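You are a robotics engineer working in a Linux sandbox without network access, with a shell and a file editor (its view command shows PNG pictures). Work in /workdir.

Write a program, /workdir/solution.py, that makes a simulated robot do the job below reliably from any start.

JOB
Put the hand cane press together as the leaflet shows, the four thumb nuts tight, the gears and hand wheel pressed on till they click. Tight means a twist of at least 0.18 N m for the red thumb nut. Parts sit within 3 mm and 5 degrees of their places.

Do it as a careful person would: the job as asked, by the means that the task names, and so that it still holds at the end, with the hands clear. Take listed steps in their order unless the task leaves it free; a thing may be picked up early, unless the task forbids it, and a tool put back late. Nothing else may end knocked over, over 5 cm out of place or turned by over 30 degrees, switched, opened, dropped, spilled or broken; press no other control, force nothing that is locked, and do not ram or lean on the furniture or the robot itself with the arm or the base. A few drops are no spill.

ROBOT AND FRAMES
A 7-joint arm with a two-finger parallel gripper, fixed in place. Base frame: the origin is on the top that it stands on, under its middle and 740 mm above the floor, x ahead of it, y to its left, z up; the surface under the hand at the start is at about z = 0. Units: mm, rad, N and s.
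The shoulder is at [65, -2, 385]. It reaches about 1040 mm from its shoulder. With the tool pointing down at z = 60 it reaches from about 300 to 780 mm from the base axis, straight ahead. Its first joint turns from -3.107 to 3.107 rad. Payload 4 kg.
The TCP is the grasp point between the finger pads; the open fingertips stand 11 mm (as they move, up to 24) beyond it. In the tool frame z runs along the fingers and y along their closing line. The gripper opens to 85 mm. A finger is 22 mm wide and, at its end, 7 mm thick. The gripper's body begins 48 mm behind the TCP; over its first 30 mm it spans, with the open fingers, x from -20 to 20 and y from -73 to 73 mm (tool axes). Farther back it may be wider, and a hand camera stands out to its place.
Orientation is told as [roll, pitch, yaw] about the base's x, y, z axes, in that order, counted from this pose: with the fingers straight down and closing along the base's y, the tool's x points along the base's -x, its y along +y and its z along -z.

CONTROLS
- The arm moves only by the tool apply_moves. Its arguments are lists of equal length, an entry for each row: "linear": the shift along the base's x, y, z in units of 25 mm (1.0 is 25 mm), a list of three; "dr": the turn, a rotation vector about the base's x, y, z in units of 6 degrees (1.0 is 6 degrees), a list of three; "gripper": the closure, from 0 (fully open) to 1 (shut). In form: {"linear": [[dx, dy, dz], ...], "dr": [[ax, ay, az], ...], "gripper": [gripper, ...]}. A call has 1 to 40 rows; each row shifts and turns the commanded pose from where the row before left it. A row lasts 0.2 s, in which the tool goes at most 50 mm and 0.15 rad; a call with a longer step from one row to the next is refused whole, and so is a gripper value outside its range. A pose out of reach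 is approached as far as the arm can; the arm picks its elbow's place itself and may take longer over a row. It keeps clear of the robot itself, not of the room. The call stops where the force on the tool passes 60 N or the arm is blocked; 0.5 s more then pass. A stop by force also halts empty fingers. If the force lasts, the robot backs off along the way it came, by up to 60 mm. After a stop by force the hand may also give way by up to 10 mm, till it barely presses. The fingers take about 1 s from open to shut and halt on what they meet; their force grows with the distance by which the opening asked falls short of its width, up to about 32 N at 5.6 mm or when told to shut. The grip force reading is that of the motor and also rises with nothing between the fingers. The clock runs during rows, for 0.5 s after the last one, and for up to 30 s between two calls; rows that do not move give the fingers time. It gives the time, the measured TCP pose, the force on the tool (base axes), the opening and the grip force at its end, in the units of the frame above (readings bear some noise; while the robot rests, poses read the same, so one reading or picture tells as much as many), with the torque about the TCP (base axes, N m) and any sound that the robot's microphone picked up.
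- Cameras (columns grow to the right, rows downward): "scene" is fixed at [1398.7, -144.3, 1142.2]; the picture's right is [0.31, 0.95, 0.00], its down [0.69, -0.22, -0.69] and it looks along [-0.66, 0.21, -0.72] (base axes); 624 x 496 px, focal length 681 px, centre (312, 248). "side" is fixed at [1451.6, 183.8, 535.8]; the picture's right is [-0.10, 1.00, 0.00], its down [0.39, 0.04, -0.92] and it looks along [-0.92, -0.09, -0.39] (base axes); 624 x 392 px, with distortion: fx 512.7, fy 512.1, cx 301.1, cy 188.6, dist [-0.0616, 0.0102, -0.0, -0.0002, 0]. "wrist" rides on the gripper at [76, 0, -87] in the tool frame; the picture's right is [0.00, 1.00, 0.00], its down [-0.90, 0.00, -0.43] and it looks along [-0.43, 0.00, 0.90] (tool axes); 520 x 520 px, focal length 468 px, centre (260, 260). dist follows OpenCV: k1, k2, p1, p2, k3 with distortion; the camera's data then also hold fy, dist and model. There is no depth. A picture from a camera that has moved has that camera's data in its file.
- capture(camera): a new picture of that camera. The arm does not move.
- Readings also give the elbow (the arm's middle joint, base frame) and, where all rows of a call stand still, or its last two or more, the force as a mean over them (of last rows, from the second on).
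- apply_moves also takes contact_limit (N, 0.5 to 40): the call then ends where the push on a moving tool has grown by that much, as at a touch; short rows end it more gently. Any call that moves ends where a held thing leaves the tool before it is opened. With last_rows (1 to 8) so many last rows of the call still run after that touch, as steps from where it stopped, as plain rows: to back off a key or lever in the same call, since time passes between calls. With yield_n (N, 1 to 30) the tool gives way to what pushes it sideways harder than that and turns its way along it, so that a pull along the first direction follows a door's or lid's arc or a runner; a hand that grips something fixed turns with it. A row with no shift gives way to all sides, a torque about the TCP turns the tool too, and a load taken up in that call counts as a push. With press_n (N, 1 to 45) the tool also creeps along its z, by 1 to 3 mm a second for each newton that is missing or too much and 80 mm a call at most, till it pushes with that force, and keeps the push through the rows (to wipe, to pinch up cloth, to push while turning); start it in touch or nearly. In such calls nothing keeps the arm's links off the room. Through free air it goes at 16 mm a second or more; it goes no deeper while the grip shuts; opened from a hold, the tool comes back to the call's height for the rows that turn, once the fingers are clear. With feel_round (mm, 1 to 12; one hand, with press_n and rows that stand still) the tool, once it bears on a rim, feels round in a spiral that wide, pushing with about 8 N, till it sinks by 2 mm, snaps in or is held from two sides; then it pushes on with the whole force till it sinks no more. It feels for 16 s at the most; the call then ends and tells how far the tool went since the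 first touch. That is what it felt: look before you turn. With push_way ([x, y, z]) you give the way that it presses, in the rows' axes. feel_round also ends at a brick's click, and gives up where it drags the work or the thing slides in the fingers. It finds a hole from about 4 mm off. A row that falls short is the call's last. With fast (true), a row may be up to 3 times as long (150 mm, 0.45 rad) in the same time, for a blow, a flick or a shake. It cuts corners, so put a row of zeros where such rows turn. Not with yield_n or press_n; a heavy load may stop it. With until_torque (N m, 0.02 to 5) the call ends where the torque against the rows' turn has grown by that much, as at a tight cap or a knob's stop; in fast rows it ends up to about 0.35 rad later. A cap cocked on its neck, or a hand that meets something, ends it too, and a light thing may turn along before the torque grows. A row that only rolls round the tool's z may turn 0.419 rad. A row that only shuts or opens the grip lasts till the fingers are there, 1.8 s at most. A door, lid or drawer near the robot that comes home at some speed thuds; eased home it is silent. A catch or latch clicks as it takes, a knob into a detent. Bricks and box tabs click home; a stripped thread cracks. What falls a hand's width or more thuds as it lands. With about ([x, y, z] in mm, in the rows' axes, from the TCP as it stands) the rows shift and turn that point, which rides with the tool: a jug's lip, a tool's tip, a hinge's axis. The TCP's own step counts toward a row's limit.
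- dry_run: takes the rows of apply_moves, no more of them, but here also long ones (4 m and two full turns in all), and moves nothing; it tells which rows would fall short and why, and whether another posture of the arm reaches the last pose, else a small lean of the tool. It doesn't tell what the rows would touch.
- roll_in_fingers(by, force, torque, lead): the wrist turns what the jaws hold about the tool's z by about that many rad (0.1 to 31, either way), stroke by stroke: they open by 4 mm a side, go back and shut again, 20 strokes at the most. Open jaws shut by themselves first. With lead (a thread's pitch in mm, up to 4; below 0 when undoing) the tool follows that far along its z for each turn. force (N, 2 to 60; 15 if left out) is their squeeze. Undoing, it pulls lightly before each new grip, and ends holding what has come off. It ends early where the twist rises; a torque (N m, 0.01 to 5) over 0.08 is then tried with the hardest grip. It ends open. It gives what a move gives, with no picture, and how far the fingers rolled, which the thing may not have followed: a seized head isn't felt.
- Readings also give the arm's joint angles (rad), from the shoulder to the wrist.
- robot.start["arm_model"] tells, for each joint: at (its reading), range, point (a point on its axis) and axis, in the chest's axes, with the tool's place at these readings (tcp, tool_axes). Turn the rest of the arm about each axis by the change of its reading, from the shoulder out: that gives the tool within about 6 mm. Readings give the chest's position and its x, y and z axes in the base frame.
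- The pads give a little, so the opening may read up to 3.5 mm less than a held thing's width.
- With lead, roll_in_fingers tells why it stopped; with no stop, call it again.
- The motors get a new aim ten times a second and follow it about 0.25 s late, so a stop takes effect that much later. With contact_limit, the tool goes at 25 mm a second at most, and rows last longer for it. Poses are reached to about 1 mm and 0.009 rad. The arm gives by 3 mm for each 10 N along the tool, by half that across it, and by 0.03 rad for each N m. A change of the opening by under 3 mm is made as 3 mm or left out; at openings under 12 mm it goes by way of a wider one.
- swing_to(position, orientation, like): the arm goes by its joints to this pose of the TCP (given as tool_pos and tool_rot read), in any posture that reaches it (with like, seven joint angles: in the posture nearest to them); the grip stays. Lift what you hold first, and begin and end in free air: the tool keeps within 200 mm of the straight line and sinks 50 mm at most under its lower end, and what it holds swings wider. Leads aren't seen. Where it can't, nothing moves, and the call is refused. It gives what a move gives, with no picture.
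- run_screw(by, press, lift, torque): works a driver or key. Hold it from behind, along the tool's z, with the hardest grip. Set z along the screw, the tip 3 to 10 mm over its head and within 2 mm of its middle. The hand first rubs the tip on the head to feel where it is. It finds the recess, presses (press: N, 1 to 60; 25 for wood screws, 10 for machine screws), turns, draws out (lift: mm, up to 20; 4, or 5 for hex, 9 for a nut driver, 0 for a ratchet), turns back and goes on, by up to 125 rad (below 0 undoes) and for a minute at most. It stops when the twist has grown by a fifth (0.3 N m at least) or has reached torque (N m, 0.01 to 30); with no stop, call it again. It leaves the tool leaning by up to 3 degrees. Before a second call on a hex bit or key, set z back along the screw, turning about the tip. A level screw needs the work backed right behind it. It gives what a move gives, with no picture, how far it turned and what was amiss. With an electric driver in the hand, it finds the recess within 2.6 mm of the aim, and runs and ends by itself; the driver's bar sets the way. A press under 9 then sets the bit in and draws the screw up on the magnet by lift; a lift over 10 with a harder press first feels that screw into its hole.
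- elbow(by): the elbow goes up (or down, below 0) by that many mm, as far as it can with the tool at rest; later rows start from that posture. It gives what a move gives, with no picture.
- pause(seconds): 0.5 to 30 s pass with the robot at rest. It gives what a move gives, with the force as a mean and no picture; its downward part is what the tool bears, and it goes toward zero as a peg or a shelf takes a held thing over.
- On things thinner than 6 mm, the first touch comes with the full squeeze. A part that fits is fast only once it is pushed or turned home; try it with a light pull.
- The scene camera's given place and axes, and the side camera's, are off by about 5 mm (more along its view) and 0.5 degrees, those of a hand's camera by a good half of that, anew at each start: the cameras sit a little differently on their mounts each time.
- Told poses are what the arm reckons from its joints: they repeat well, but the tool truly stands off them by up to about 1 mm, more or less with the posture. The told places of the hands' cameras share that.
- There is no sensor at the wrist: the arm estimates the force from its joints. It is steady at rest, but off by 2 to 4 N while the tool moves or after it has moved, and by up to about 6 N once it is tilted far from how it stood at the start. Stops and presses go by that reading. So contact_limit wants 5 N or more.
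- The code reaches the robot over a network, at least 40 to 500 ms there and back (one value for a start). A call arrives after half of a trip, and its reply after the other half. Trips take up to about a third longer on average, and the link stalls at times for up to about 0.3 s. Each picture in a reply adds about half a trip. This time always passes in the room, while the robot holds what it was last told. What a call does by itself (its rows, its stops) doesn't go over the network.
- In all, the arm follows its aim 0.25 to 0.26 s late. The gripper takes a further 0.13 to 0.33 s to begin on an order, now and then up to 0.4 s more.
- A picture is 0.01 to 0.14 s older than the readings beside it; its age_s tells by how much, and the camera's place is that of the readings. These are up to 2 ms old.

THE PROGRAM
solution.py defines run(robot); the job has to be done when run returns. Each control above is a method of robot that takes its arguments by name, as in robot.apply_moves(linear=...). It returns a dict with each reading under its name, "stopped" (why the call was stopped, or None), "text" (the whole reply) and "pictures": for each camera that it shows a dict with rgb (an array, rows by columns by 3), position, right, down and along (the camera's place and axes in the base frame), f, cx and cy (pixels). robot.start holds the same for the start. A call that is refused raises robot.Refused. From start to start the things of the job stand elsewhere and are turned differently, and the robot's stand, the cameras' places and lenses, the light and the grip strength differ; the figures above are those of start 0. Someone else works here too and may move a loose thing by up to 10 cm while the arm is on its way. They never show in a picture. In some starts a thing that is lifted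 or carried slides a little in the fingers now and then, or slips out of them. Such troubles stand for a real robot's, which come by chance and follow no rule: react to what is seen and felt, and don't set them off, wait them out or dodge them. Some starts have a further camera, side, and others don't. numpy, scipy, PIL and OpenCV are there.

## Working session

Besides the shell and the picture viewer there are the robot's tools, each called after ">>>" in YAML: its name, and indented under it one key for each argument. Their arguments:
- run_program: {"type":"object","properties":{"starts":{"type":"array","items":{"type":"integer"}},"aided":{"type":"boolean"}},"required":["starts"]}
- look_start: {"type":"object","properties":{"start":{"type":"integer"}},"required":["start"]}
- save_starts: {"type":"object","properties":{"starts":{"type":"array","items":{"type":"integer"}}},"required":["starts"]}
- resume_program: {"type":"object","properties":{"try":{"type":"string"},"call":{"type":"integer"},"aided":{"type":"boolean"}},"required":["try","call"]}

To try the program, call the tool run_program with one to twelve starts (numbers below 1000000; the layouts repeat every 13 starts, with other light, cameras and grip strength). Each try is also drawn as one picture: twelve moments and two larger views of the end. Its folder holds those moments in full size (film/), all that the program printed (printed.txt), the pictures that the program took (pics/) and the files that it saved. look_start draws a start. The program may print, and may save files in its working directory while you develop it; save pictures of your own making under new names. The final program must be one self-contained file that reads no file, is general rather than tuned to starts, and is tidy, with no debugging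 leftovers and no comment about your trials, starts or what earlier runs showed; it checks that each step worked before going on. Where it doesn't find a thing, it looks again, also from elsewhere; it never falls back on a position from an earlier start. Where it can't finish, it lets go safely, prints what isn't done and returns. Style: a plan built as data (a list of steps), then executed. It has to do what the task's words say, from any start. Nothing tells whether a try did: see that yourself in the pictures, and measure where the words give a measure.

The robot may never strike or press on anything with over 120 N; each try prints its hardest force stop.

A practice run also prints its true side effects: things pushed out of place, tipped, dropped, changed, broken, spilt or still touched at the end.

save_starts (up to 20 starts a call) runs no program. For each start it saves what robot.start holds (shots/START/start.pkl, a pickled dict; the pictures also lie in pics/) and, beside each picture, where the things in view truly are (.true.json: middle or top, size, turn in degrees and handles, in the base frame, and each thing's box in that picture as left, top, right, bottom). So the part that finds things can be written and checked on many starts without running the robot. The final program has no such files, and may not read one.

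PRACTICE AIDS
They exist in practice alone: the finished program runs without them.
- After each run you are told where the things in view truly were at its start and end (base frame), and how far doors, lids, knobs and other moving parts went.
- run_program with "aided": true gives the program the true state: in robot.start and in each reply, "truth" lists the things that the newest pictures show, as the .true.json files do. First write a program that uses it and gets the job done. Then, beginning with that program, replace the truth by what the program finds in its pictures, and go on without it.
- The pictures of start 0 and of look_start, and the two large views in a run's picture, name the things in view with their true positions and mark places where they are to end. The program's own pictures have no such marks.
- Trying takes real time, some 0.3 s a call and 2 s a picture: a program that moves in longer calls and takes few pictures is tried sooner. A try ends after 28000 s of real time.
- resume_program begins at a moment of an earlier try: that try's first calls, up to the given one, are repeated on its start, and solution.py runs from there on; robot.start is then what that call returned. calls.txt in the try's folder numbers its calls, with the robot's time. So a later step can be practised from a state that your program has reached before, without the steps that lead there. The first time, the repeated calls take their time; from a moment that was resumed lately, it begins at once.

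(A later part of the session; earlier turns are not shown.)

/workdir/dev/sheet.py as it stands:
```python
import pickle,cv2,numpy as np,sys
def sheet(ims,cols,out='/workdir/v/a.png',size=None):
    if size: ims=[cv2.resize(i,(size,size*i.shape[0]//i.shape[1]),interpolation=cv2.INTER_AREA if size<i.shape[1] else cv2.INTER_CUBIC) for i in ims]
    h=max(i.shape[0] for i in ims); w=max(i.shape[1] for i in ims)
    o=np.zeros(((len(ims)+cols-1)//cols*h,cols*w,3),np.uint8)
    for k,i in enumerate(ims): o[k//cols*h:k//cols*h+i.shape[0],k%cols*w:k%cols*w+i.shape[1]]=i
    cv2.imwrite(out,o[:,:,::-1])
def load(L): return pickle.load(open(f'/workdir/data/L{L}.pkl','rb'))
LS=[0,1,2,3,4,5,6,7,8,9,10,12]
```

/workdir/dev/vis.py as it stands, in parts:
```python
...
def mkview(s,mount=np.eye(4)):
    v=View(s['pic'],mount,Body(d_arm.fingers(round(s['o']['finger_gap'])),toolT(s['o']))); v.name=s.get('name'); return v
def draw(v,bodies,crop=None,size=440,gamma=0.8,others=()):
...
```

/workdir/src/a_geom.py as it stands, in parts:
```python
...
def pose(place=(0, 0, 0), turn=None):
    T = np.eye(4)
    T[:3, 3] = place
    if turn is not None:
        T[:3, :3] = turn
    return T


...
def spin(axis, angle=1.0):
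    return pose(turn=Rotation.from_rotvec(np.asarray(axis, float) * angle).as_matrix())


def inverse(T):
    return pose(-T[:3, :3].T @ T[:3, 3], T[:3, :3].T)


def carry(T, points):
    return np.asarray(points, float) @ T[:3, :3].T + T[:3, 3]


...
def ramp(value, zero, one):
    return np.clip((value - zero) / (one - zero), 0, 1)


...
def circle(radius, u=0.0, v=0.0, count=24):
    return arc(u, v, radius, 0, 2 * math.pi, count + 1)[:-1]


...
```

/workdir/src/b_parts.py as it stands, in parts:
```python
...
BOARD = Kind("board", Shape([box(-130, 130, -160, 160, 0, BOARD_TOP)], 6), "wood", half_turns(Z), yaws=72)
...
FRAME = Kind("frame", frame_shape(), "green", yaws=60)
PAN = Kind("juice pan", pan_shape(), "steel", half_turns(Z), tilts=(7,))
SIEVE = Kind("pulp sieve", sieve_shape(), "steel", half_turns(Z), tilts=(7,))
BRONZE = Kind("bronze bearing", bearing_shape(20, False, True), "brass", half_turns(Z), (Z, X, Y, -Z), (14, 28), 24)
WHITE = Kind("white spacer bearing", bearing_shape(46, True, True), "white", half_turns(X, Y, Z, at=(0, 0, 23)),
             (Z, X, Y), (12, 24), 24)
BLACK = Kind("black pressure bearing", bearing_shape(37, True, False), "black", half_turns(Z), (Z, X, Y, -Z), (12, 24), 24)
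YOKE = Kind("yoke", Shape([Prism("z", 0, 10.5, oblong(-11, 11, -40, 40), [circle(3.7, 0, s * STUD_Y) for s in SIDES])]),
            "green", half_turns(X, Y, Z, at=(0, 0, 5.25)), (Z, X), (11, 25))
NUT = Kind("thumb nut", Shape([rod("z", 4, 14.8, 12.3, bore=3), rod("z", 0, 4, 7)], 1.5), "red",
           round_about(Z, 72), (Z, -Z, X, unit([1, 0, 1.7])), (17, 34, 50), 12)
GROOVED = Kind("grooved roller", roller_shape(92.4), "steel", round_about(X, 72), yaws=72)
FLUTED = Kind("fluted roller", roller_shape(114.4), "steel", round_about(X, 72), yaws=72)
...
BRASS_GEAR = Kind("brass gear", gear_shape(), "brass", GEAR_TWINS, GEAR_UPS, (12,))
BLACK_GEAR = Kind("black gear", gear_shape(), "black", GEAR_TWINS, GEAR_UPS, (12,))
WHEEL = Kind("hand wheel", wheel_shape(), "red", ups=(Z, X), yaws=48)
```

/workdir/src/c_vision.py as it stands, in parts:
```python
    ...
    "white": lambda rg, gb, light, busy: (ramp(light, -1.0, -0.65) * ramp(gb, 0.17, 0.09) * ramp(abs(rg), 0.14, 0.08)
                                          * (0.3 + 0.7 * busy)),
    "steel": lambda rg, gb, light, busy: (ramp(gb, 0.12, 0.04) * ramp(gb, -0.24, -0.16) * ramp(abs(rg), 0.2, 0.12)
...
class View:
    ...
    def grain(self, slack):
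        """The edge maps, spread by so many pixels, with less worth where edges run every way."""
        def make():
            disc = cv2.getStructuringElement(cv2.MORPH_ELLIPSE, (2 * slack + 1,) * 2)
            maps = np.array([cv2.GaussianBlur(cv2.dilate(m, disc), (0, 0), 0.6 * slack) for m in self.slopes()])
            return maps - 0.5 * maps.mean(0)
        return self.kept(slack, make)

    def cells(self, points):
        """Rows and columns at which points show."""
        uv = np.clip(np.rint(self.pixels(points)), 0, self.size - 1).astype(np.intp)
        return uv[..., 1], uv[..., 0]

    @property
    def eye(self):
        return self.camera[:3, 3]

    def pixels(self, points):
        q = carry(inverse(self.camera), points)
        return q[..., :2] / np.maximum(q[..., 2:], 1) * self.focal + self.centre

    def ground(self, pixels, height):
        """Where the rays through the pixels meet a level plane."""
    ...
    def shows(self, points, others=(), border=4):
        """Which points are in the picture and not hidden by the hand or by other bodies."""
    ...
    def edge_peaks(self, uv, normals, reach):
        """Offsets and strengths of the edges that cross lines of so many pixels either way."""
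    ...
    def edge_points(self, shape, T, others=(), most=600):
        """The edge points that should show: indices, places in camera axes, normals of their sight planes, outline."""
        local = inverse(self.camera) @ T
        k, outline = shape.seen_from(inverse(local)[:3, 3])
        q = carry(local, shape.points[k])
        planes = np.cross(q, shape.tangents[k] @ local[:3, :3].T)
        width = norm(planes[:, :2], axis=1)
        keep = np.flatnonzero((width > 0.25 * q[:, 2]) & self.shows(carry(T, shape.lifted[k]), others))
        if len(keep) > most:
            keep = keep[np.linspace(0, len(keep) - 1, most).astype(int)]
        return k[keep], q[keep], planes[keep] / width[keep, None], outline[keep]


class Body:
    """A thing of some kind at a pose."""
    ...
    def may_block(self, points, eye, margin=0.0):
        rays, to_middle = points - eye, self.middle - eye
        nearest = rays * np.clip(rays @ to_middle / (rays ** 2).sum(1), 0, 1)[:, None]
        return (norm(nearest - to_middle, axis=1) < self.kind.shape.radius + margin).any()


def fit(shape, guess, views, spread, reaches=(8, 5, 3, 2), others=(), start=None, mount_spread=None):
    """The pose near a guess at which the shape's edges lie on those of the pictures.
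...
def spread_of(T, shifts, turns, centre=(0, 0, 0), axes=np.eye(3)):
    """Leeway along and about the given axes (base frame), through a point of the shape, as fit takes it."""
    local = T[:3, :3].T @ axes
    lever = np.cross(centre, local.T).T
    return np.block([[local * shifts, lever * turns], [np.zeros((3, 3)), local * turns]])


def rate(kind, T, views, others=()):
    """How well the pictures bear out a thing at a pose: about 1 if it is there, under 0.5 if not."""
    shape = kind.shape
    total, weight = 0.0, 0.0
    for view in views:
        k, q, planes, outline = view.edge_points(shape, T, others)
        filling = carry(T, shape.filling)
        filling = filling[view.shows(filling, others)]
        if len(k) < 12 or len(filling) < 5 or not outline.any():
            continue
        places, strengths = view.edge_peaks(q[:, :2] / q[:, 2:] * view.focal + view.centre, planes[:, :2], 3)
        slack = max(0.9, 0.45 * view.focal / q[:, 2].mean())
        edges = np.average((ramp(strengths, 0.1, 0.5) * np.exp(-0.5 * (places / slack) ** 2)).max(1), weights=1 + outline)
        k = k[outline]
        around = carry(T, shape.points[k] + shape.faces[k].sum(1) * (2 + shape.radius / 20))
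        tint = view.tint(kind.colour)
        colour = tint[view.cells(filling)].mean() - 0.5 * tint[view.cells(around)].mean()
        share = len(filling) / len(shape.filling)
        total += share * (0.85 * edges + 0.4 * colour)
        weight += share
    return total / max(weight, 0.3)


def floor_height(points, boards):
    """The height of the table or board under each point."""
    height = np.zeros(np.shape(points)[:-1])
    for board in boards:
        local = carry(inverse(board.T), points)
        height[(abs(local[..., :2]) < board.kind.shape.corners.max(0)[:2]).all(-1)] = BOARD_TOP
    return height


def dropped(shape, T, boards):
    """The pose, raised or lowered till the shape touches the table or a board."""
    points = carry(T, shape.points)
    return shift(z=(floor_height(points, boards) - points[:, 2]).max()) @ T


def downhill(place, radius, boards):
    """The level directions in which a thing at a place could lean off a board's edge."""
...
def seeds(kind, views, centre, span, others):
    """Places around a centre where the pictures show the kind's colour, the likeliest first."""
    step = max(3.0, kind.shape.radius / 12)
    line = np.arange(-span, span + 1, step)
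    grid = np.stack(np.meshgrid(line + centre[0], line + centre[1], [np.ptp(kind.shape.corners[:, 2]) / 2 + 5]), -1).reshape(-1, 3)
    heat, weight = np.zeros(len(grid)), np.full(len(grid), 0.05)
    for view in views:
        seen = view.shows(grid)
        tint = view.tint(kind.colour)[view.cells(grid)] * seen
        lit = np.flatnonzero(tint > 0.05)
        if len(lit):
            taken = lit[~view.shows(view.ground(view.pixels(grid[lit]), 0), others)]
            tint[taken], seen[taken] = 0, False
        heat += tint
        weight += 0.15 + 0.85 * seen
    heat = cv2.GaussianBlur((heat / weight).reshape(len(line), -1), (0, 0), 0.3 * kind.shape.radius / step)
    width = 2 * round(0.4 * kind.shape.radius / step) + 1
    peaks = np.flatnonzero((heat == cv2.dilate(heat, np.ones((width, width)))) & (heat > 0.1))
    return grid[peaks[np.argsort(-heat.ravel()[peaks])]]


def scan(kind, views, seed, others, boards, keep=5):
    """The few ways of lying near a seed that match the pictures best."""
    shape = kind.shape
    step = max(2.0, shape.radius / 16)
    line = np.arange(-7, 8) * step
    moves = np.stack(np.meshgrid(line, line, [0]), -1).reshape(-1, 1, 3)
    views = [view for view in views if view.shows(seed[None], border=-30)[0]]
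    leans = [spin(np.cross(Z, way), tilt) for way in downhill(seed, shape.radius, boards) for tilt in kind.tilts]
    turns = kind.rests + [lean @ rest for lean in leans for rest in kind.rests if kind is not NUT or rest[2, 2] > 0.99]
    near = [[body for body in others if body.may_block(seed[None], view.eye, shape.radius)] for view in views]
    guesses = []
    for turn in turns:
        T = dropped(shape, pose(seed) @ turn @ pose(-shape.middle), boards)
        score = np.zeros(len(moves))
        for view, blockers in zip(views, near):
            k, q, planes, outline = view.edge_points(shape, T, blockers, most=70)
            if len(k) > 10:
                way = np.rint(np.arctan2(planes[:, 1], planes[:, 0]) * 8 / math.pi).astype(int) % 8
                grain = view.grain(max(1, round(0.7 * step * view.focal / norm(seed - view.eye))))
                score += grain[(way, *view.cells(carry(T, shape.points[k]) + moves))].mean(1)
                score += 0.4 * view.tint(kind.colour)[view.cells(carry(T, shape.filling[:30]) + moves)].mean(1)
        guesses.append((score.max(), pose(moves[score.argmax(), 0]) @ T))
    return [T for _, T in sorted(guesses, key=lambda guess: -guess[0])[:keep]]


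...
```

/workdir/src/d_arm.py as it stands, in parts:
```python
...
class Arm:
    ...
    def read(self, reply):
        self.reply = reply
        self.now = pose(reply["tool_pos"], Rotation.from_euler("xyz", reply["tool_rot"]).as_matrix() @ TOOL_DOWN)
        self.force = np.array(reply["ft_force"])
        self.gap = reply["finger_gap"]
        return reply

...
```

View /workdir/v/a.png

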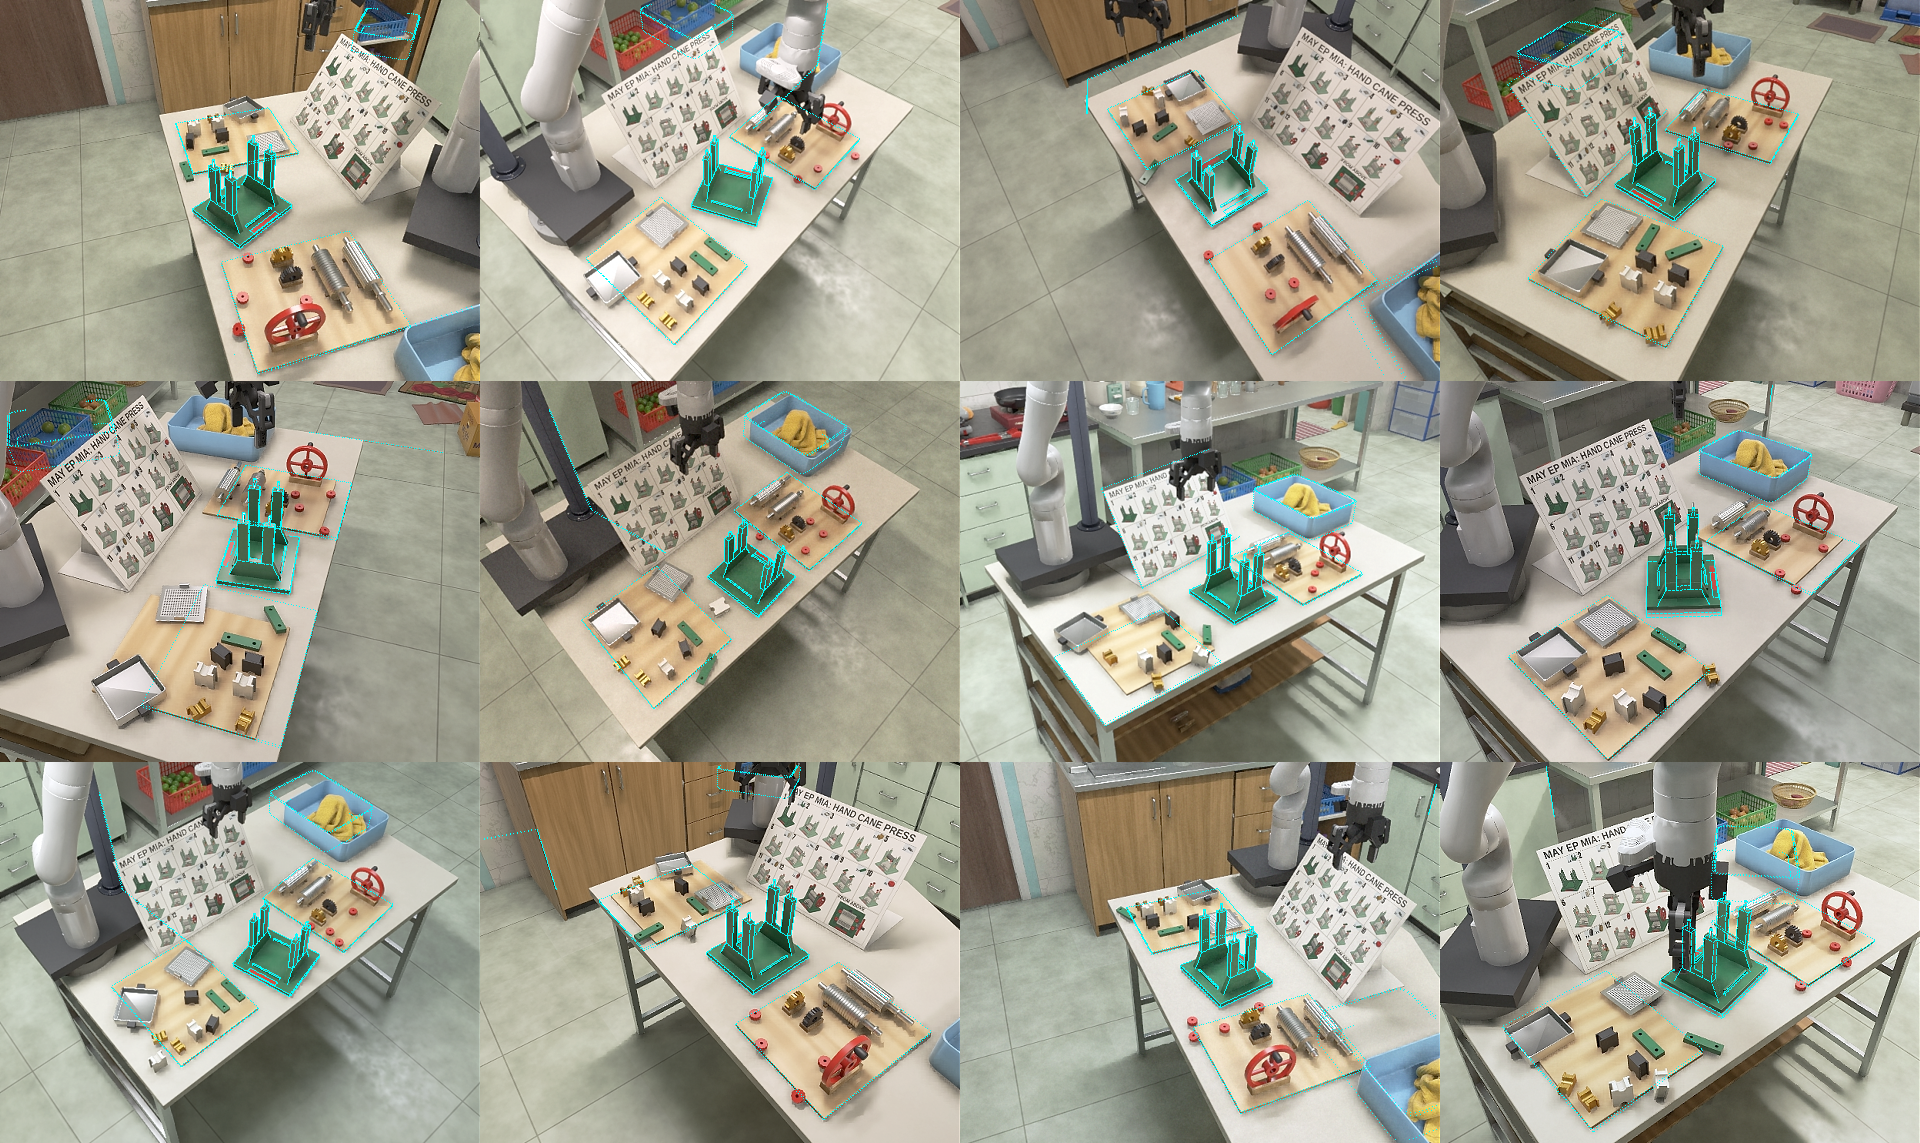

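```bash
cd /workdir && python3 - <<'E'
s=open('src/c_vision.py').read()
s=s.replace('''        width = norm(planes[:, :2], axis=1)
        keep''','''        planes[(planes @ local[:3, :3] * shape.faces[k].sum(1)).sum(1) < 0] *= -1
        width = norm(planes[:, :2], axis=1)
        keep''')
s=s.replace('''"""The edge points that should show: indices, places in camera axes, normals of their sight planes, outline."""''',
'''"""The edge points that should show: their indices, their places in the camera's axes,
        the outward normals of their planes of sight, and which of them are on the outline."""''')
a=s.index('    def cells(self'); b=s.index('    @property\n    def eye')
s=s[:a]+'''    def cells(self, uv):
        """The rows and columns nearest to places in the picture."""
        uv = np.clip(uv + 0.5, 0, self.size - 1).astype(np.intp)
        return uv[..., 1], uv[..., 0]

'''+s[b:]
a=s.index('def rate('); b=s.index('def floor_height')
s=s[:a]+'''def rate(kind, T, views, others=()):
    """How well the pictures bear out a thing at a pose: about 1 if it is there, under 0.5 if not."""
    shape = kind.shape
    total, weight = 0.0, 0.0
    for view in views:
        k, q, planes, outline = view.edge_points(shape, T, others)
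        filling = carry(T, shape.filling)
        filling = filling[view.shows(filling, others)]
        if len(k) < 12 or len(filling) < 5 or not outline.any():
            continue
        uv, normals, scale = q[:, :2] / q[:, 2:] * view.focal + view.centre, planes[:, :2], view.focal / q[:, 2].mean()
        places, strengths = view.edge_peaks(uv, normals, 3)
        near = np.exp(-0.5 * (places / max(0.9, 0.45 * scale)) ** 2)
        edges = np.average((ramp(strengths, 0.1, 0.5) * near).max(1), weights=1 + outline)
        tint = view.tint(kind.colour)
        around = (uv + normals * (3 + scale))[outline]
        colour = tint[view.cells(view.pixels(filling))].mean() - 0.6 * tint[view.cells(around)].mean()
        share = len(filling) / len(shape.filling)
        total += share * (0.8 * edges + 0.5 * colour)
        weight += share
    return total / max(weight, 0.3)


'''+s[b:]
s=s.replace("view.tint(kind.colour)[view.cells(grid)]","view.tint(kind.colour)[view.cells(view.pixels(grid))]")
a=s.index('def scan(');
s=s[:a]+'''def ways_to_lie(kind, place, boards):
    leans = [spin(np.cross(Z, way), tilt) for way in downhill(place, kind.shape.radius, boards) for tilt in kind.tilts]
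    return kind.rests + [lean @ rest for lean in leans for rest in kind.rests if kind is not NUT or rest[2, 2] > 0.99]


def scan(kind, views, seed, turns, others, boards, keep=5):
    """Of the given turns and the places near a seed, the few that match the pictures best."""
    shape = kind.shape
    step = max(2.0, shape.radius / 16)
    line = np.arange(-7, 8) * step
    moves = np.stack(np.meshgrid(line, line, [0]), -1).reshape(-1, 1, 3)
    near = [[body for body in others if body.may_block(seed[None], view.eye, shape.radius)] for view in views]
    guesses = []
    for turn in turns:
        T = dropped(shape, pose(seed) @ turn @ pose(-shape.middle), boards)
        score, weight = np.zeros(len(moves)), 0.3
        for view, blockers in zip(views, near):
            filling = carry(T, shape.filling[:30])
            filling = filling[view.shows(filling, blockers)]
            if len(filling) < 6:
                continue
            k, q, planes, outline = view.edge_points(shape, T, blockers, most=70)
            if outline.sum() < 5:
                continue
            slack = max(1, round(0.7 * step * view.focal / q[:, 2].mean()))
            way = np.rint(np.arctan2(planes[:, 1], planes[:, 0]) * 8 / math.pi).astype(int) % 8
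            uv = view.pixels(carry(T, shape.points[k]) + moves)
            tint = view.tint(kind.colour)
            score += len(filling) / 30 * (
                view.grain(slack)[(way, *view.cells(uv))].mean(1)
                + 0.5 * tint[view.cells(view.pixels(filling + moves))].mean(1)
                - 0.4 * tint[view.cells(uv[:, outline] + planes[outline, :2] * (2 + 1.5 * slack))].mean(1))
            weight += len(filling) / 30
        guesses.append((score.max() / weight, pose(moves[score.argmax(), 0]) @ T))
    return [T for _, T in sorted(guesses, key=lambda guess: -guess[0])[:keep]]


def reaches_for(error, place, views):
    """Ever shorter ranges, in pixels, in which to seek the edges of a thing that is known to so many mm."""
    first = np.clip(max(error * view.focal / norm(place - view.eye) for view in views), 4, 24)
    return np.rint(np.geomspace(first, 2, 2 + round(2 * math.log(first / 2))))


def refine(kind, guess, views, others, boards):
    """A body fitted to the pictures from a rough guess; it lies level unless it is on a board's edge."""
    shape = kind.shape
    middle = carry(guess, shape.middle)
    on_edge = kind.tilts and downhill(middle, shape.radius, boards)
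    tilt = 0.15 if on_edge else 0.3 / shape.radius
    spread = spread_of(guess, [shape.radius / 4, shape.radius / 4, 3 if on_edge else 1.5], [tilt, tilt, 0.2], shape.middle)
    T = fit(shape, guess, views, spread, reaches_for(max(3.5, shape.radius / 14), middle, views), others)
    return Body(kind, T, rate(kind, T, views, others))


def search(kind, views, centre, span, others=(), boards=(), count=1, turns=ways_to_lie):
    """Up to so many things of a kind that the pictures show around a centre, the surest first."""
    found = []
    for seed in seeds(kind, views, centre, span, others)[:count + 3]:
        guesses = scan(kind, views, seed, turns(kind, seed, boards), others, boards)
        found += [refine(kind, guess, views, others, boards) for guess in guesses]
    best = []
    for body in sorted(found, key=lambda body: -body.rating):
        if all(norm((body.middle - other.middle)[:2]) > 0.6 * kind.shape.radius for other in best):
            best.append(body)
    return best[:count]
'''
open('src/c_vision.py','w').write(s)
E
cat > dev/t_survey.py <<'E'
import sys; sys.path.insert(0,'/workdir/dev')
from vis import *
M=pickle.load(open('/workdir/data/mounts.pkl','rb'))
def views(L):
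    d=load(L); T=M[L][1]; vs=[mkview(s,M[L][0]) for s in d['shots']]
    ring=carry(T,np.c_[np.array(circle(150,count=200)),np.zeros(200)])
    w=np.median(np.vstack([v.rgb[v.cells(v.pixels(ring[v.shows(ring)]))] for v in vs if v.name[0]=='f']),0)
    for v in vs: v.white=w
    return d,T,vs
ORDER=[(WHEEL,1),(PAN,1),(SIEVE,1),(FLUTED,1),(GROOVED,1),(YOKE,2),(BRASS_GEAR,1),(BLACK_GEAR,1),(BLACK,2),(BRONZE,2),(NUT,4),(WHITE,2)]
if __name__=='__main__':
  ims=[]; res={}
  for L in (map(int,sys.argv[1:]) if len(sys.argv)>1 else LS):
    d,T,vs=views(L); t=time.time(); fr=Body(FRAME,T)
    sv=[v for v in vs if v.name[0] in 'b']
    boards=search(BOARD,sv,T[:3,3],500,[fr],count=2); bs=[fr]; r=[[round(float(b.rating),2) for b in boards]]
    for k,n in ORDER:
        f=search(k,sv,T[:3,3],560,bs,boards,count=n+1); bs+=f[:n]; r.append(k.name[:5]+' '+' '.join(f'{b.rating*100:.0f}' for b in f[:n])+'/'+' '.join(f'{b.rating*100:.0f}' for b in f[n:]))
        for t_ in d['truth']:
            if k.name in t_['name']:
                b=min(f[:n],key=lambda b:norm(b.middle-t_['centre'])); e=norm(b.middle-t_['centre']); tl=math.degrees(math.acos(min(1,abs(b.T[2,2]))))
                if e>3 or abs(tl-t_['tilt'])>5 and 'roller' not in k.name: r[-1]+=f' !!{e:.0f}mm {tl:.0f}v{t_["tilt"]}'
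    print(L,*r,round(time.time()-t),sep=' | ',flush=True); ims+=[draw(v,bs+boards,size=480) for v in sv]
    pickle.dump(([(b.kind.name,b.T) for b in bs],[b.T for b in boards]),open(f'/workdir/data/found{L}.pkl','wb'))
  sheet(ims[:12],4)
E
export OMP_NUM_THREADS=1 OPENBLAS_NUM_THREADS=1; (python3 dev/t_survey.py 6 7 8 9 10 12 > /tmp/o2 2>&1 &) ; python3 dev/t_survey.py 0 1 2 3 4 5; sleep 15; cat /tmp/o2
```

```text
0 | [0.88, 0.81] | hand  95/23 | juice 79/51 | pulp  95/49 | flute 98/52 | groov 58/45 | yoke 105 95/ | brass 89/61 | black 83/62 | black 95 95/91 !!2mm 90v0 !!100mm 90v0 | bronz 99 96/49 | thumb 108 106 105 94/66 !!2mm 35v44 | white 95 95/68 | 24
1 | [0.94, 0.86] | hand  95/29 | juice 79/59 !!4mm 1v0 | pulp  87/43 | flute 90/87 | groov 92/45 | yoke 106 103/97 | brass 99/63 | black 64/57 | black 94 71/62 !!75mm 0v0 | bronz 99 96/68 | thumb 112 110 109 108/79 | white 86 84/72 | 21
2 | [1.0, 0.9] | hand  104/31 | juice 89/63 | pulp  106/51 | flute 99/57 | groov 96/42 | yoke 118 116/ | brass 108/69 | black 102/72 | black 105 103/95 | bronz 110 107/76 | thumb 119 117 116 115/80 | white 101 91/46 | 26
3 | [0.94, 0.82] | hand  104/30 | juice 89/59 | pulp  102/48 | flute 102/68 | groov 44/41 | yoke 113 113/63 !!3mm 0v0 !!4mm 0v0 | brass 103/70 | black 100/69 | black 106 103/82 !!3mm 0v0 !!3mm 0v0 | bronz 106 106/74 !!3mm 1v0 !!3mm 0v0 | thumb 116 116 113 113/67 | white 99 97/63 | 24
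4 | [0.92, 0.81] | hand  103/33 | juice 91/66 | pulp  100/49 | flute 100/39 | groov 99/43 | yoke 117 112/87 | brass 107/63 | black 99/66 | black 110 105/73 | bronz 112 108/78 | thumb 118 116 116 102/92 !!2mm 3v16 | white 100 98/61 | 25
5 | [0.96, 0.9] | hand  102/28 | juice 87/64 | pulp  97/48 | flute 101/59 | groov 57/39 | yoke 112 106/58 | brass 63/56 | black 96/65 | black 102 101/78 | bronz 101 101/76 | thumb 112 112 112 110/67 | white 93 60/59 !!19mm 84v90 | 25
6 | [0.98, 0.88] | hand  101/24 | juice 77/59 !!5mm 7v0 | pulp  102/40 | flute 95/89 | groov 93/51 | yoke 111 108/ | brass 99/68 | black 98/67 | black 100 96/89 | bronz 103 88/68 | thumb 112 112 110 109/78 | white 91 80/53 | 22
7 | [0.83, 0.79] | hand  101/42 | juice 85/62 | pulp  104/46 | flute 97/42 | groov 95/46 | yoke 114 112/ | brass 103/64 | black 95/63 | black 108 96/71 | bronz 109 99/64 | thumb 115 115 115 114/64 | white 97 97/53 | 23
8 | [0.93, 0.85] | hand  97/30 | juice 75/57 !!4mm 0v0 | pulp  79/41 | flute 94/38 | groov 45/35 | yoke 109 105/53 | brass 98/60 | black 91/59 | black 92 91/56 | bronz 97 96/66 | thumb 111 109 108 106/67 !!2mm 6v0 | white 84 68/62 | 23
9 | [0.94, 0.76] | hand  91/20 | juice 67/56 | pulp  79/39 !!3mm 0v0 | flute 89/61 | groov 62/38 | yoke 100 98/ !!4mm 0v0 | brass 57/56 | black 84/76 | black 85 84/76 | bronz 92 91/78 | thumb 107 103 102 100/70 | white 68 62/60 !!3mm 14v16 !!205mm 14v0 | 24
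10 | [0.96, 0.91] | hand  103/35 | juice 85/63 | pulp  100/54 | flute 93/90 | groov 96/46 | yoke 108 104/ | brass 109/73 | black 101/66 | black 103 102/62 | bronz 107 106/84 | thumb 117 117 116 116/79 !!3mm 14v15 | white 97 95/47 | 28
12 | [0.95, 0.86] | hand  92/27 | juice 75/62 | pulp  91/46 | flute 87/43 | groov 90/46 | yoke 101 99/70 | brass 57/55 | black 88/66 | black 93 87/54 | bronz 93 88/76 !!1mm 90v0 | thumb 112 111 107 106/77 | white 64 58/49 !!3mm 9v14 !!9mm 76v0 | 29
```

```bash
cd /workdir && cat > dev/t_show.py <<'E'
import sys; sys.path.insert(0,'/workdir/dev')
from t_survey import *
K={k.name:k for k,_ in ORDER}; K['frame']=FRAME
ims=[]
for a in sys.argv[1:]:
    L,n,i=a.split(':'); L=int(L); d,T,vs=views(L); bs=[Body(K[n_],T_) for n_,T_ in pickle.load(open(f'/workdir/data/found{L}.pkl','rb'))[0]]
    b=[b for b in bs if n in b.kind.name][int(i)]; print(a,eul(b.T))
    for v in [v for v in vs if v.name[0]=='b' and v.shows(b.middle[None])[0]][:2]: ims.append(draw(v,[b],crop=b,size=230))
sheet(ims,8)
E
python3 dev/t_show.py 0:grooved:0 3:grooved:0 '5:brass gear:0' '9:brass gear:0' 5:white:1 9:white:0 12:white:0 12:white:1 0:pressure:0 0:pressure:1 '1:black gear:0' 1:pressure:1 1:pan:0 6:pan:0 12:bronze:1 9:white:1
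```

```text
0:grooved:0 [793.2 295.7  21.4  -0.   -0.  149.2]
3:grooved:0 [1023.2  504.    22.3    0.     0.   -49.2]
5:brass gear:0 [173.6 977.8   6.3 -63.1 -89.9  81.9]
9:brass gear:0 [854.  541.7   6.1  29.2 -89.8  10.8]
5:white:1 [426.9 282.8  10.4  -3.4 -84.4  78.5]
9:white:0 [ 520.9 -163.2    4.9   14.2    0.9  139.8]
12:white:0 [ 427.6 -253.5    4.     8.8    0.6   14.9]
12:white:1 [ 344.6 -294.4   34.8  106.1  -28.5  102.7]
0:pressure:0 [679.8  -7.1  25.2  90.   -0.3 134.9]
0:pressure:1 [ 900.5  269.2   19.4   89.6   -0.1 -123. ]
1:black gear:0 [  62.  -417.8   32.4   -0.3    0.4   -2.5]
1:pressure:1 [ 708.2 -650.5   18.1   89.4   -0.   -83.9]
1:pan:0 [ -62.3 -244.3    5.1   -0.6    1.2   84.4]
6:pan:0 [313.3 -54.1   4.3   6.9  -1.5  11.7]
12:bronze:1 [ 263.  -266.5   18.6   92.   -89.7  -98.7]
9:white:1 [695.2 202.2  31.2  89.4  -0.5 136.4]
```

View /workdir/v/a.png

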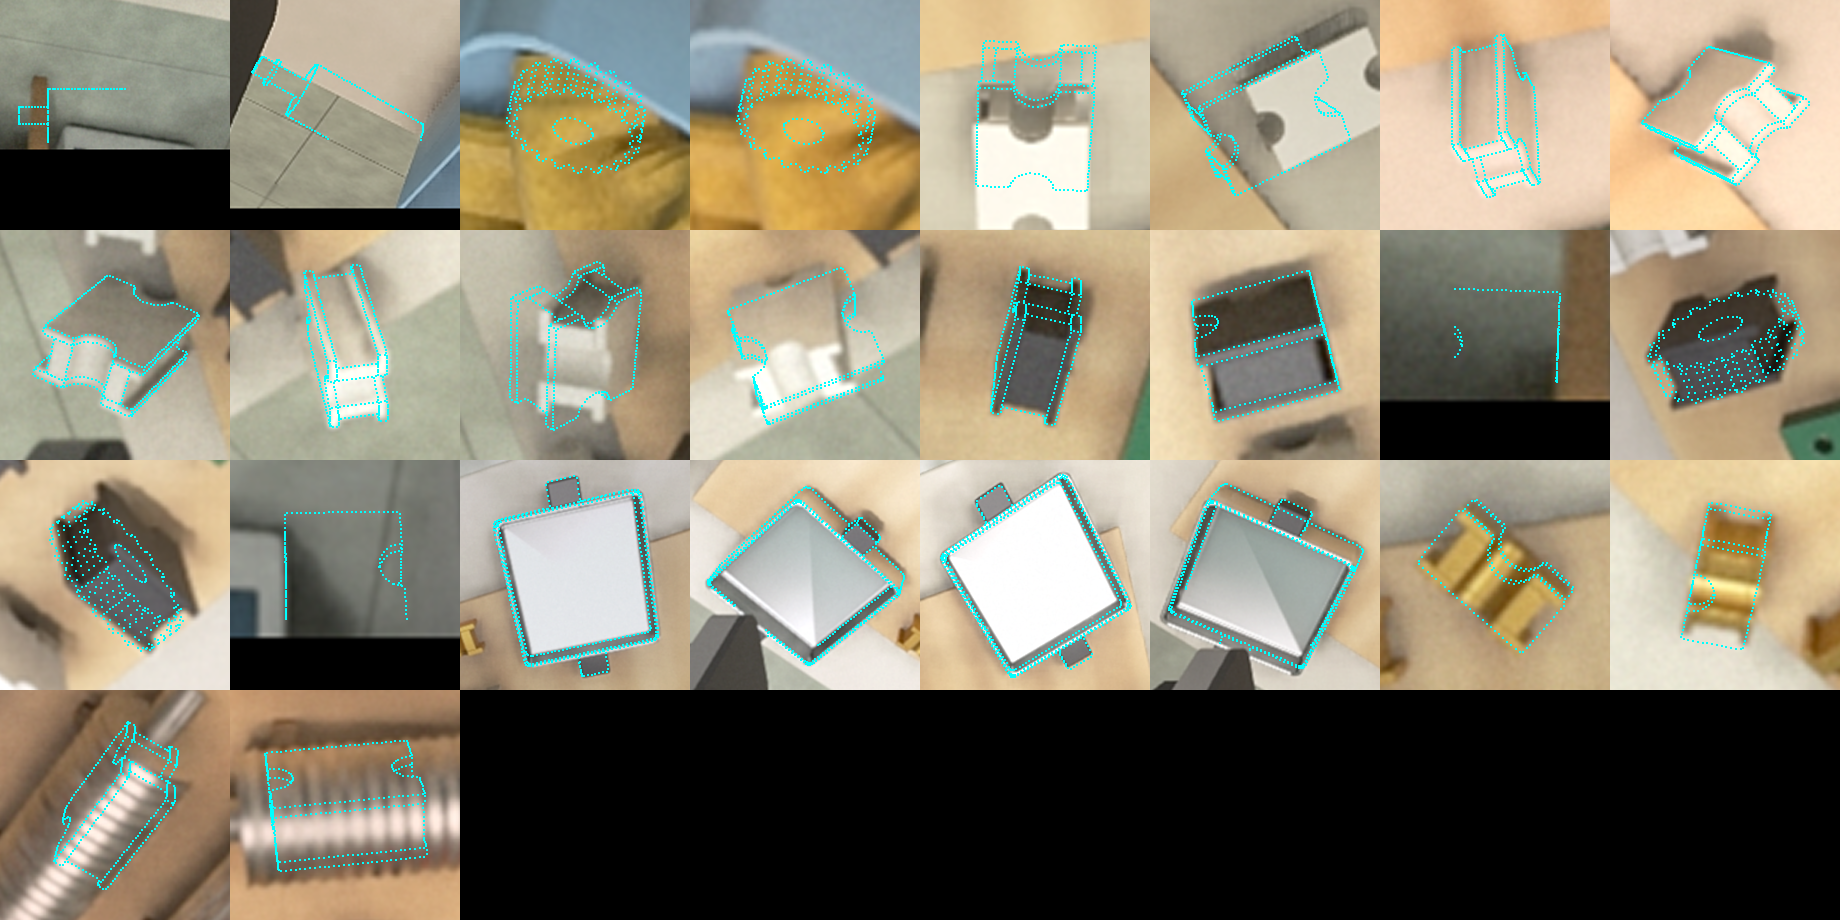

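```bash
cd /workdir && python3 - <<'E'
s=open('src/c_vision.py').read()
s=s.replace("    return total / max(weight, 0.3)\n","    return total / max(weight, 0.3 if len(views) == 1 else 1.25)\n")
s=s.replace("score, weight = np.zeros(len(moves)), 0.3","score, weight = np.zeros(len(moves)), 0.0")
s=s.replace("score.max() / weight,","score.max() / max(weight, 1.5),")
s=s.replace('''* (0.3 + 0.7 * busy)),''','''* np.maximum(0.2 + 0.6 * busy, ramp(light - cv2.blur(light, (81, 81)), 0.08, 0.25))),''')
s=s.replace('''    heat = cv2.GaussianBlur((heat / weight).reshape(len(line), -1), (0, 0), 0.3 * kind.shape.radius / step)
''','''    heat = (heat / weight).reshape(len(line), -1) ** 1.5
    heat = sum(share * cv2.GaussianBlur(heat, (0, 0), size * kind.shape.radius / step) for share, size in ((1, 0.3), (-0.8, 1)))
''').replace("(heat > 0.1))","(heat > 0.04))")
s=s.replace("line = np.arange(-7, 8) * step","line = np.arange(-8, 9) * step")
s=s.replace('''    return [T for _, T in sorted(guesses, key=lambda guess: -guess[0])[:keep]]''','''    guesses.sort(key=lambda guess: -guess[0])
    usual = [guess for guess in guesses[keep:] if guess[1][2, 2] > 0.8]
    return guesses[:keep] + usual[:2]''')
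s=s[:s.index('def search(')]+'''def candidates(kind, views, centre, span, others, boards, count, turns):
    guesses = [scan(kind, views, seed, turns(kind, seed, boards), others, boards)
               for seed in seeds(kind, views, centre, span, others)[:count + 4]]
    guesses.sort(key=lambda group: -group[0][0])
    return [refine(kind, T, views, others, boards) for group in guesses[:count + 2] for _, T in group]


def overlap(one, other):
    """Whether two bodies claim the same room."""
    small, large = sorted((one, other), key=lambda body: body.kind.shape.radius)
    points = carry(inverse(large.T) @ small.T, small.kind.shape.filling)
    corners = large.kind.shape.corners
    return ((points > corners.min(0)) & (points < corners.max(0))).all(1).mean() > 0.25


def search(wanted, views, centre, span, others=(), boards=(), least=0.55, turns=ways_to_lie):
    """The things that the pictures show around a centre, the surest first; wanted tells how many of each kind."""
    found = [body for kind, count in wanted.items()
             for body in candidates(kind, views, centre, span, others, boards, count, turns)]
    best = []
    for body in sorted(found, key=lambda body: -body.rating):
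        room = sum(other.kind is body.kind for other in best) < wanted[body.kind]
        if room and body.rating > least and not any(overlap(body, other) for other in best):
            best.append(body)
    return best
'''
open('src/c_vision.py','w').write(s)
s=open('dev/t_survey.py').read()
a=s.index("    boards=search"); b=s.index("    print(L,*r")
s=s[:a]+'''    boards=search({BOARD:2},sv,T[:3,3],500,[fr]); bs=[fr]; r=[[round(float(b.rating),2) for b in boards]]
    for g in ((WHEEL,),(PAN,SIEVE),(FLUTED,GROOVED),(YOKE,),(BRASS_GEAR,BRONZE),(BLACK_GEAR,BLACK),(NUT,),(WHITE,)):
      F=search({k:dict(ORDER)[k] for k in g},sv,T[:3,3],520,bs,boards); bs+=F
      for k in g:
        f=[b for b in F if b.kind is k]
        r.append(k.name[:5]+' '+' '.join(f'{b.rating*100:.0f}' for b in f)+('' if len(f)==dict(ORDER)[k] else ' !!MISS'))
        for t_ in d['truth']:
            if k.name in t_['name'] and f:
                b=min(f,key=lambda b:norm(b.middle-t_['centre'])); e=norm(b.middle-t_['centre']); tl=math.degrees(math.acos(min(1,abs(b.T[2,2]))))
                if e>4.5 or abs(tl-t_['tilt'])>5 and 'roller' not in k.name: r[-1]+=f' !!{e:.0f}mm {tl:.0f}v{t_["tilt"]}'
'''+s[b:]
open('dev/t_survey.py','w').write(s)
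E
cat > dev/par.sh <<'E'
export OMP_NUM_THREADS=1 OPENBLAS_NUM_THREADS=1; python3 $1 6 7 8 9 10 12 > /tmp/o2 2>&1 & python3 $1 0 1 2 3 4 5; wait; cat /tmp/o2
E
bash dev/par.sh dev/t_survey.py
```

```text
0 | [0.88, 0.81] | hand  94 | juice 79 | pulp  95 | flute 98 | groov 86 | yoke 105 95 | brass 89 | bronz 100 96 | black 83 | black 95 91 | thumb 107 106 106 94 !!2mm 35v44 | white 91 !!MISS !!76mm 0v0 | 30
1 | [0.94, 0.86] | hand  95 | juice 78 | pulp  86 | flute 90 | groov 92 | yoke 106 104 | brass 99 | bronz 99 96 | black 94 | black 94 91 | thumb 113 110 109 108 | white 82 80 | 29
2 | [1.0, 0.9] | hand  104 | juice 89 | pulp  106 | flute 99 | groov 96 | yoke 118 116 | brass 108 | bronz 110 107 | black 102 | black 105 103 | thumb 119 117 116 115 | white 97 !!MISS !!123mm 0v0 | 28
3 | [0.94, 0.82] | hand  104 | juice  !!MISS | pulp  102 | flute 102 | groov 57 | yoke 114 113 | brass 103 | bronz 107 106 | black 100 | black 106 103 | thumb 116 116 114 113 | white 95 93 | 31
4 | [0.92, 0.81] | hand  103 | juice 91 | pulp  100 | flute 100 | groov 99 | yoke 118 112 | brass 107 | bronz 112 108 | black 99 | black 110 105 | thumb 118 116 116 95 !!5mm 1v16 | white 96 94 | 26
5 | [0.96, 0.9] | hand  102 | juice 87 | pulp  97 | flute 101 | groov 57 | yoke 112 105 | brass 103 | bronz 101 101 | black 96 | black 102 101 | thumb 112 112 112 110 | white 88 86 | 32
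6 | [0.98, 0.88] | hand  101 | juice 77 !!4mm 7v0 | pulp  102 | flute 95 | groov 94 | yoke 111 108 | brass 99 | bronz 103 88 | black 98 | black 100 96 | thumb 113 112 110 109 | white 86 76 | 31
7 | [0.83, 0.79] | hand  101 | juice 85 | pulp  104 | flute 97 | groov 95 | yoke 114 112 | brass 103 | bronz 109 98 | black 95 | black 108 96 | thumb 115 115 114 92 | white 92 92 | 32
8 | [0.93, 0.85] | hand  97 | juice 75 | pulp  79 | flute 94 | groov 91 | yoke 109 105 | brass 98 | bronz 97 96 | black 91 | black 92 91 | thumb 110 109 108 106 !!2mm 6v0 | white 80 !!MISS !!120mm 0v0 | 25
9 | [0.94, 0.76] | hand  91 | juice 71 !!5mm 6v6 | pulp  79 | flute 89 | groov 85 | yoke 100 97 | brass 94 | bronz 92 91 | black 85 | black 85 85 | thumb 106 102 101 100 | white  !!MISS | 28
10 | [0.96, 0.91] | hand  103 | juice 85 | pulp  100 | flute 93 | groov 96 | yoke 108 104 | brass 109 | bronz 107 106 | black 102 | black 103 102 | thumb 117 117 117 116 | white 93 90 | 24
12 | [0.95, 0.86] | hand  92 | juice 75 | pulp  91 | flute 87 | groov 90 | yoke 101 99 | brass 97 | bronz 94 93 | black 88 | black 93 87 | thumb 112 107 106 100 | white  !!MISS | 30
```

```bash
cd /workdir && cat > dev/t_seed.py <<'E'
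import sys; sys.path.insert(0,'/workdir/dev')
from t_survey import *
import c_vision
K={k.name:k for k,_ in ORDER}; K['frame']=FRAME
ims=[]
for a in sys.argv[1:]:
    L,n=a.split(':'); L=int(L); d,T,vs=views(L); f=pickle.load(open(f'/workdir/data/found{L}.pkl','rb')); k=[k for k in K.values() if n in k.name][0]
    bs=[Body(K[n_],T_) for n_,T_ in f[0] if K[n_] is not k and (k is WHITE or K[n_] in(FRAME,WHEEL))]; sv=[v for v in vs if v.name[0]=='b']
    S=seeds(k,sv,T[:3,3],520,bs)
    for t in d['truth']:
        if k.name in t['name']:
            e=norm(S[:,:2]-t['centre'][:2],axis=1); print(a,len(S),e.argmin(),e.min().round())
    for v in (sv[:2] if k is not GROOVED else sv[2:]):
        im=np.dstack([v.tint(k.colour)*255]*3).astype(np.uint8)
        for i,p in enumerate(v.pixels(S[:12])): cv2.putText(im,str(i),(int(p[0]),int(p[1])),0,.7,(255,0,0),2)
        ims.append(im)
sheet(ims,4,size=400)
E
python3 dev/t_seed.py 0:white 12:white 3:pan 5:grooved
```

```text
0:white 76 2 6.0
0:white 76 10 4.0
12:white 73 15 22.0
12:white 73 10 11.0
3:pan 29 7 24.0
```

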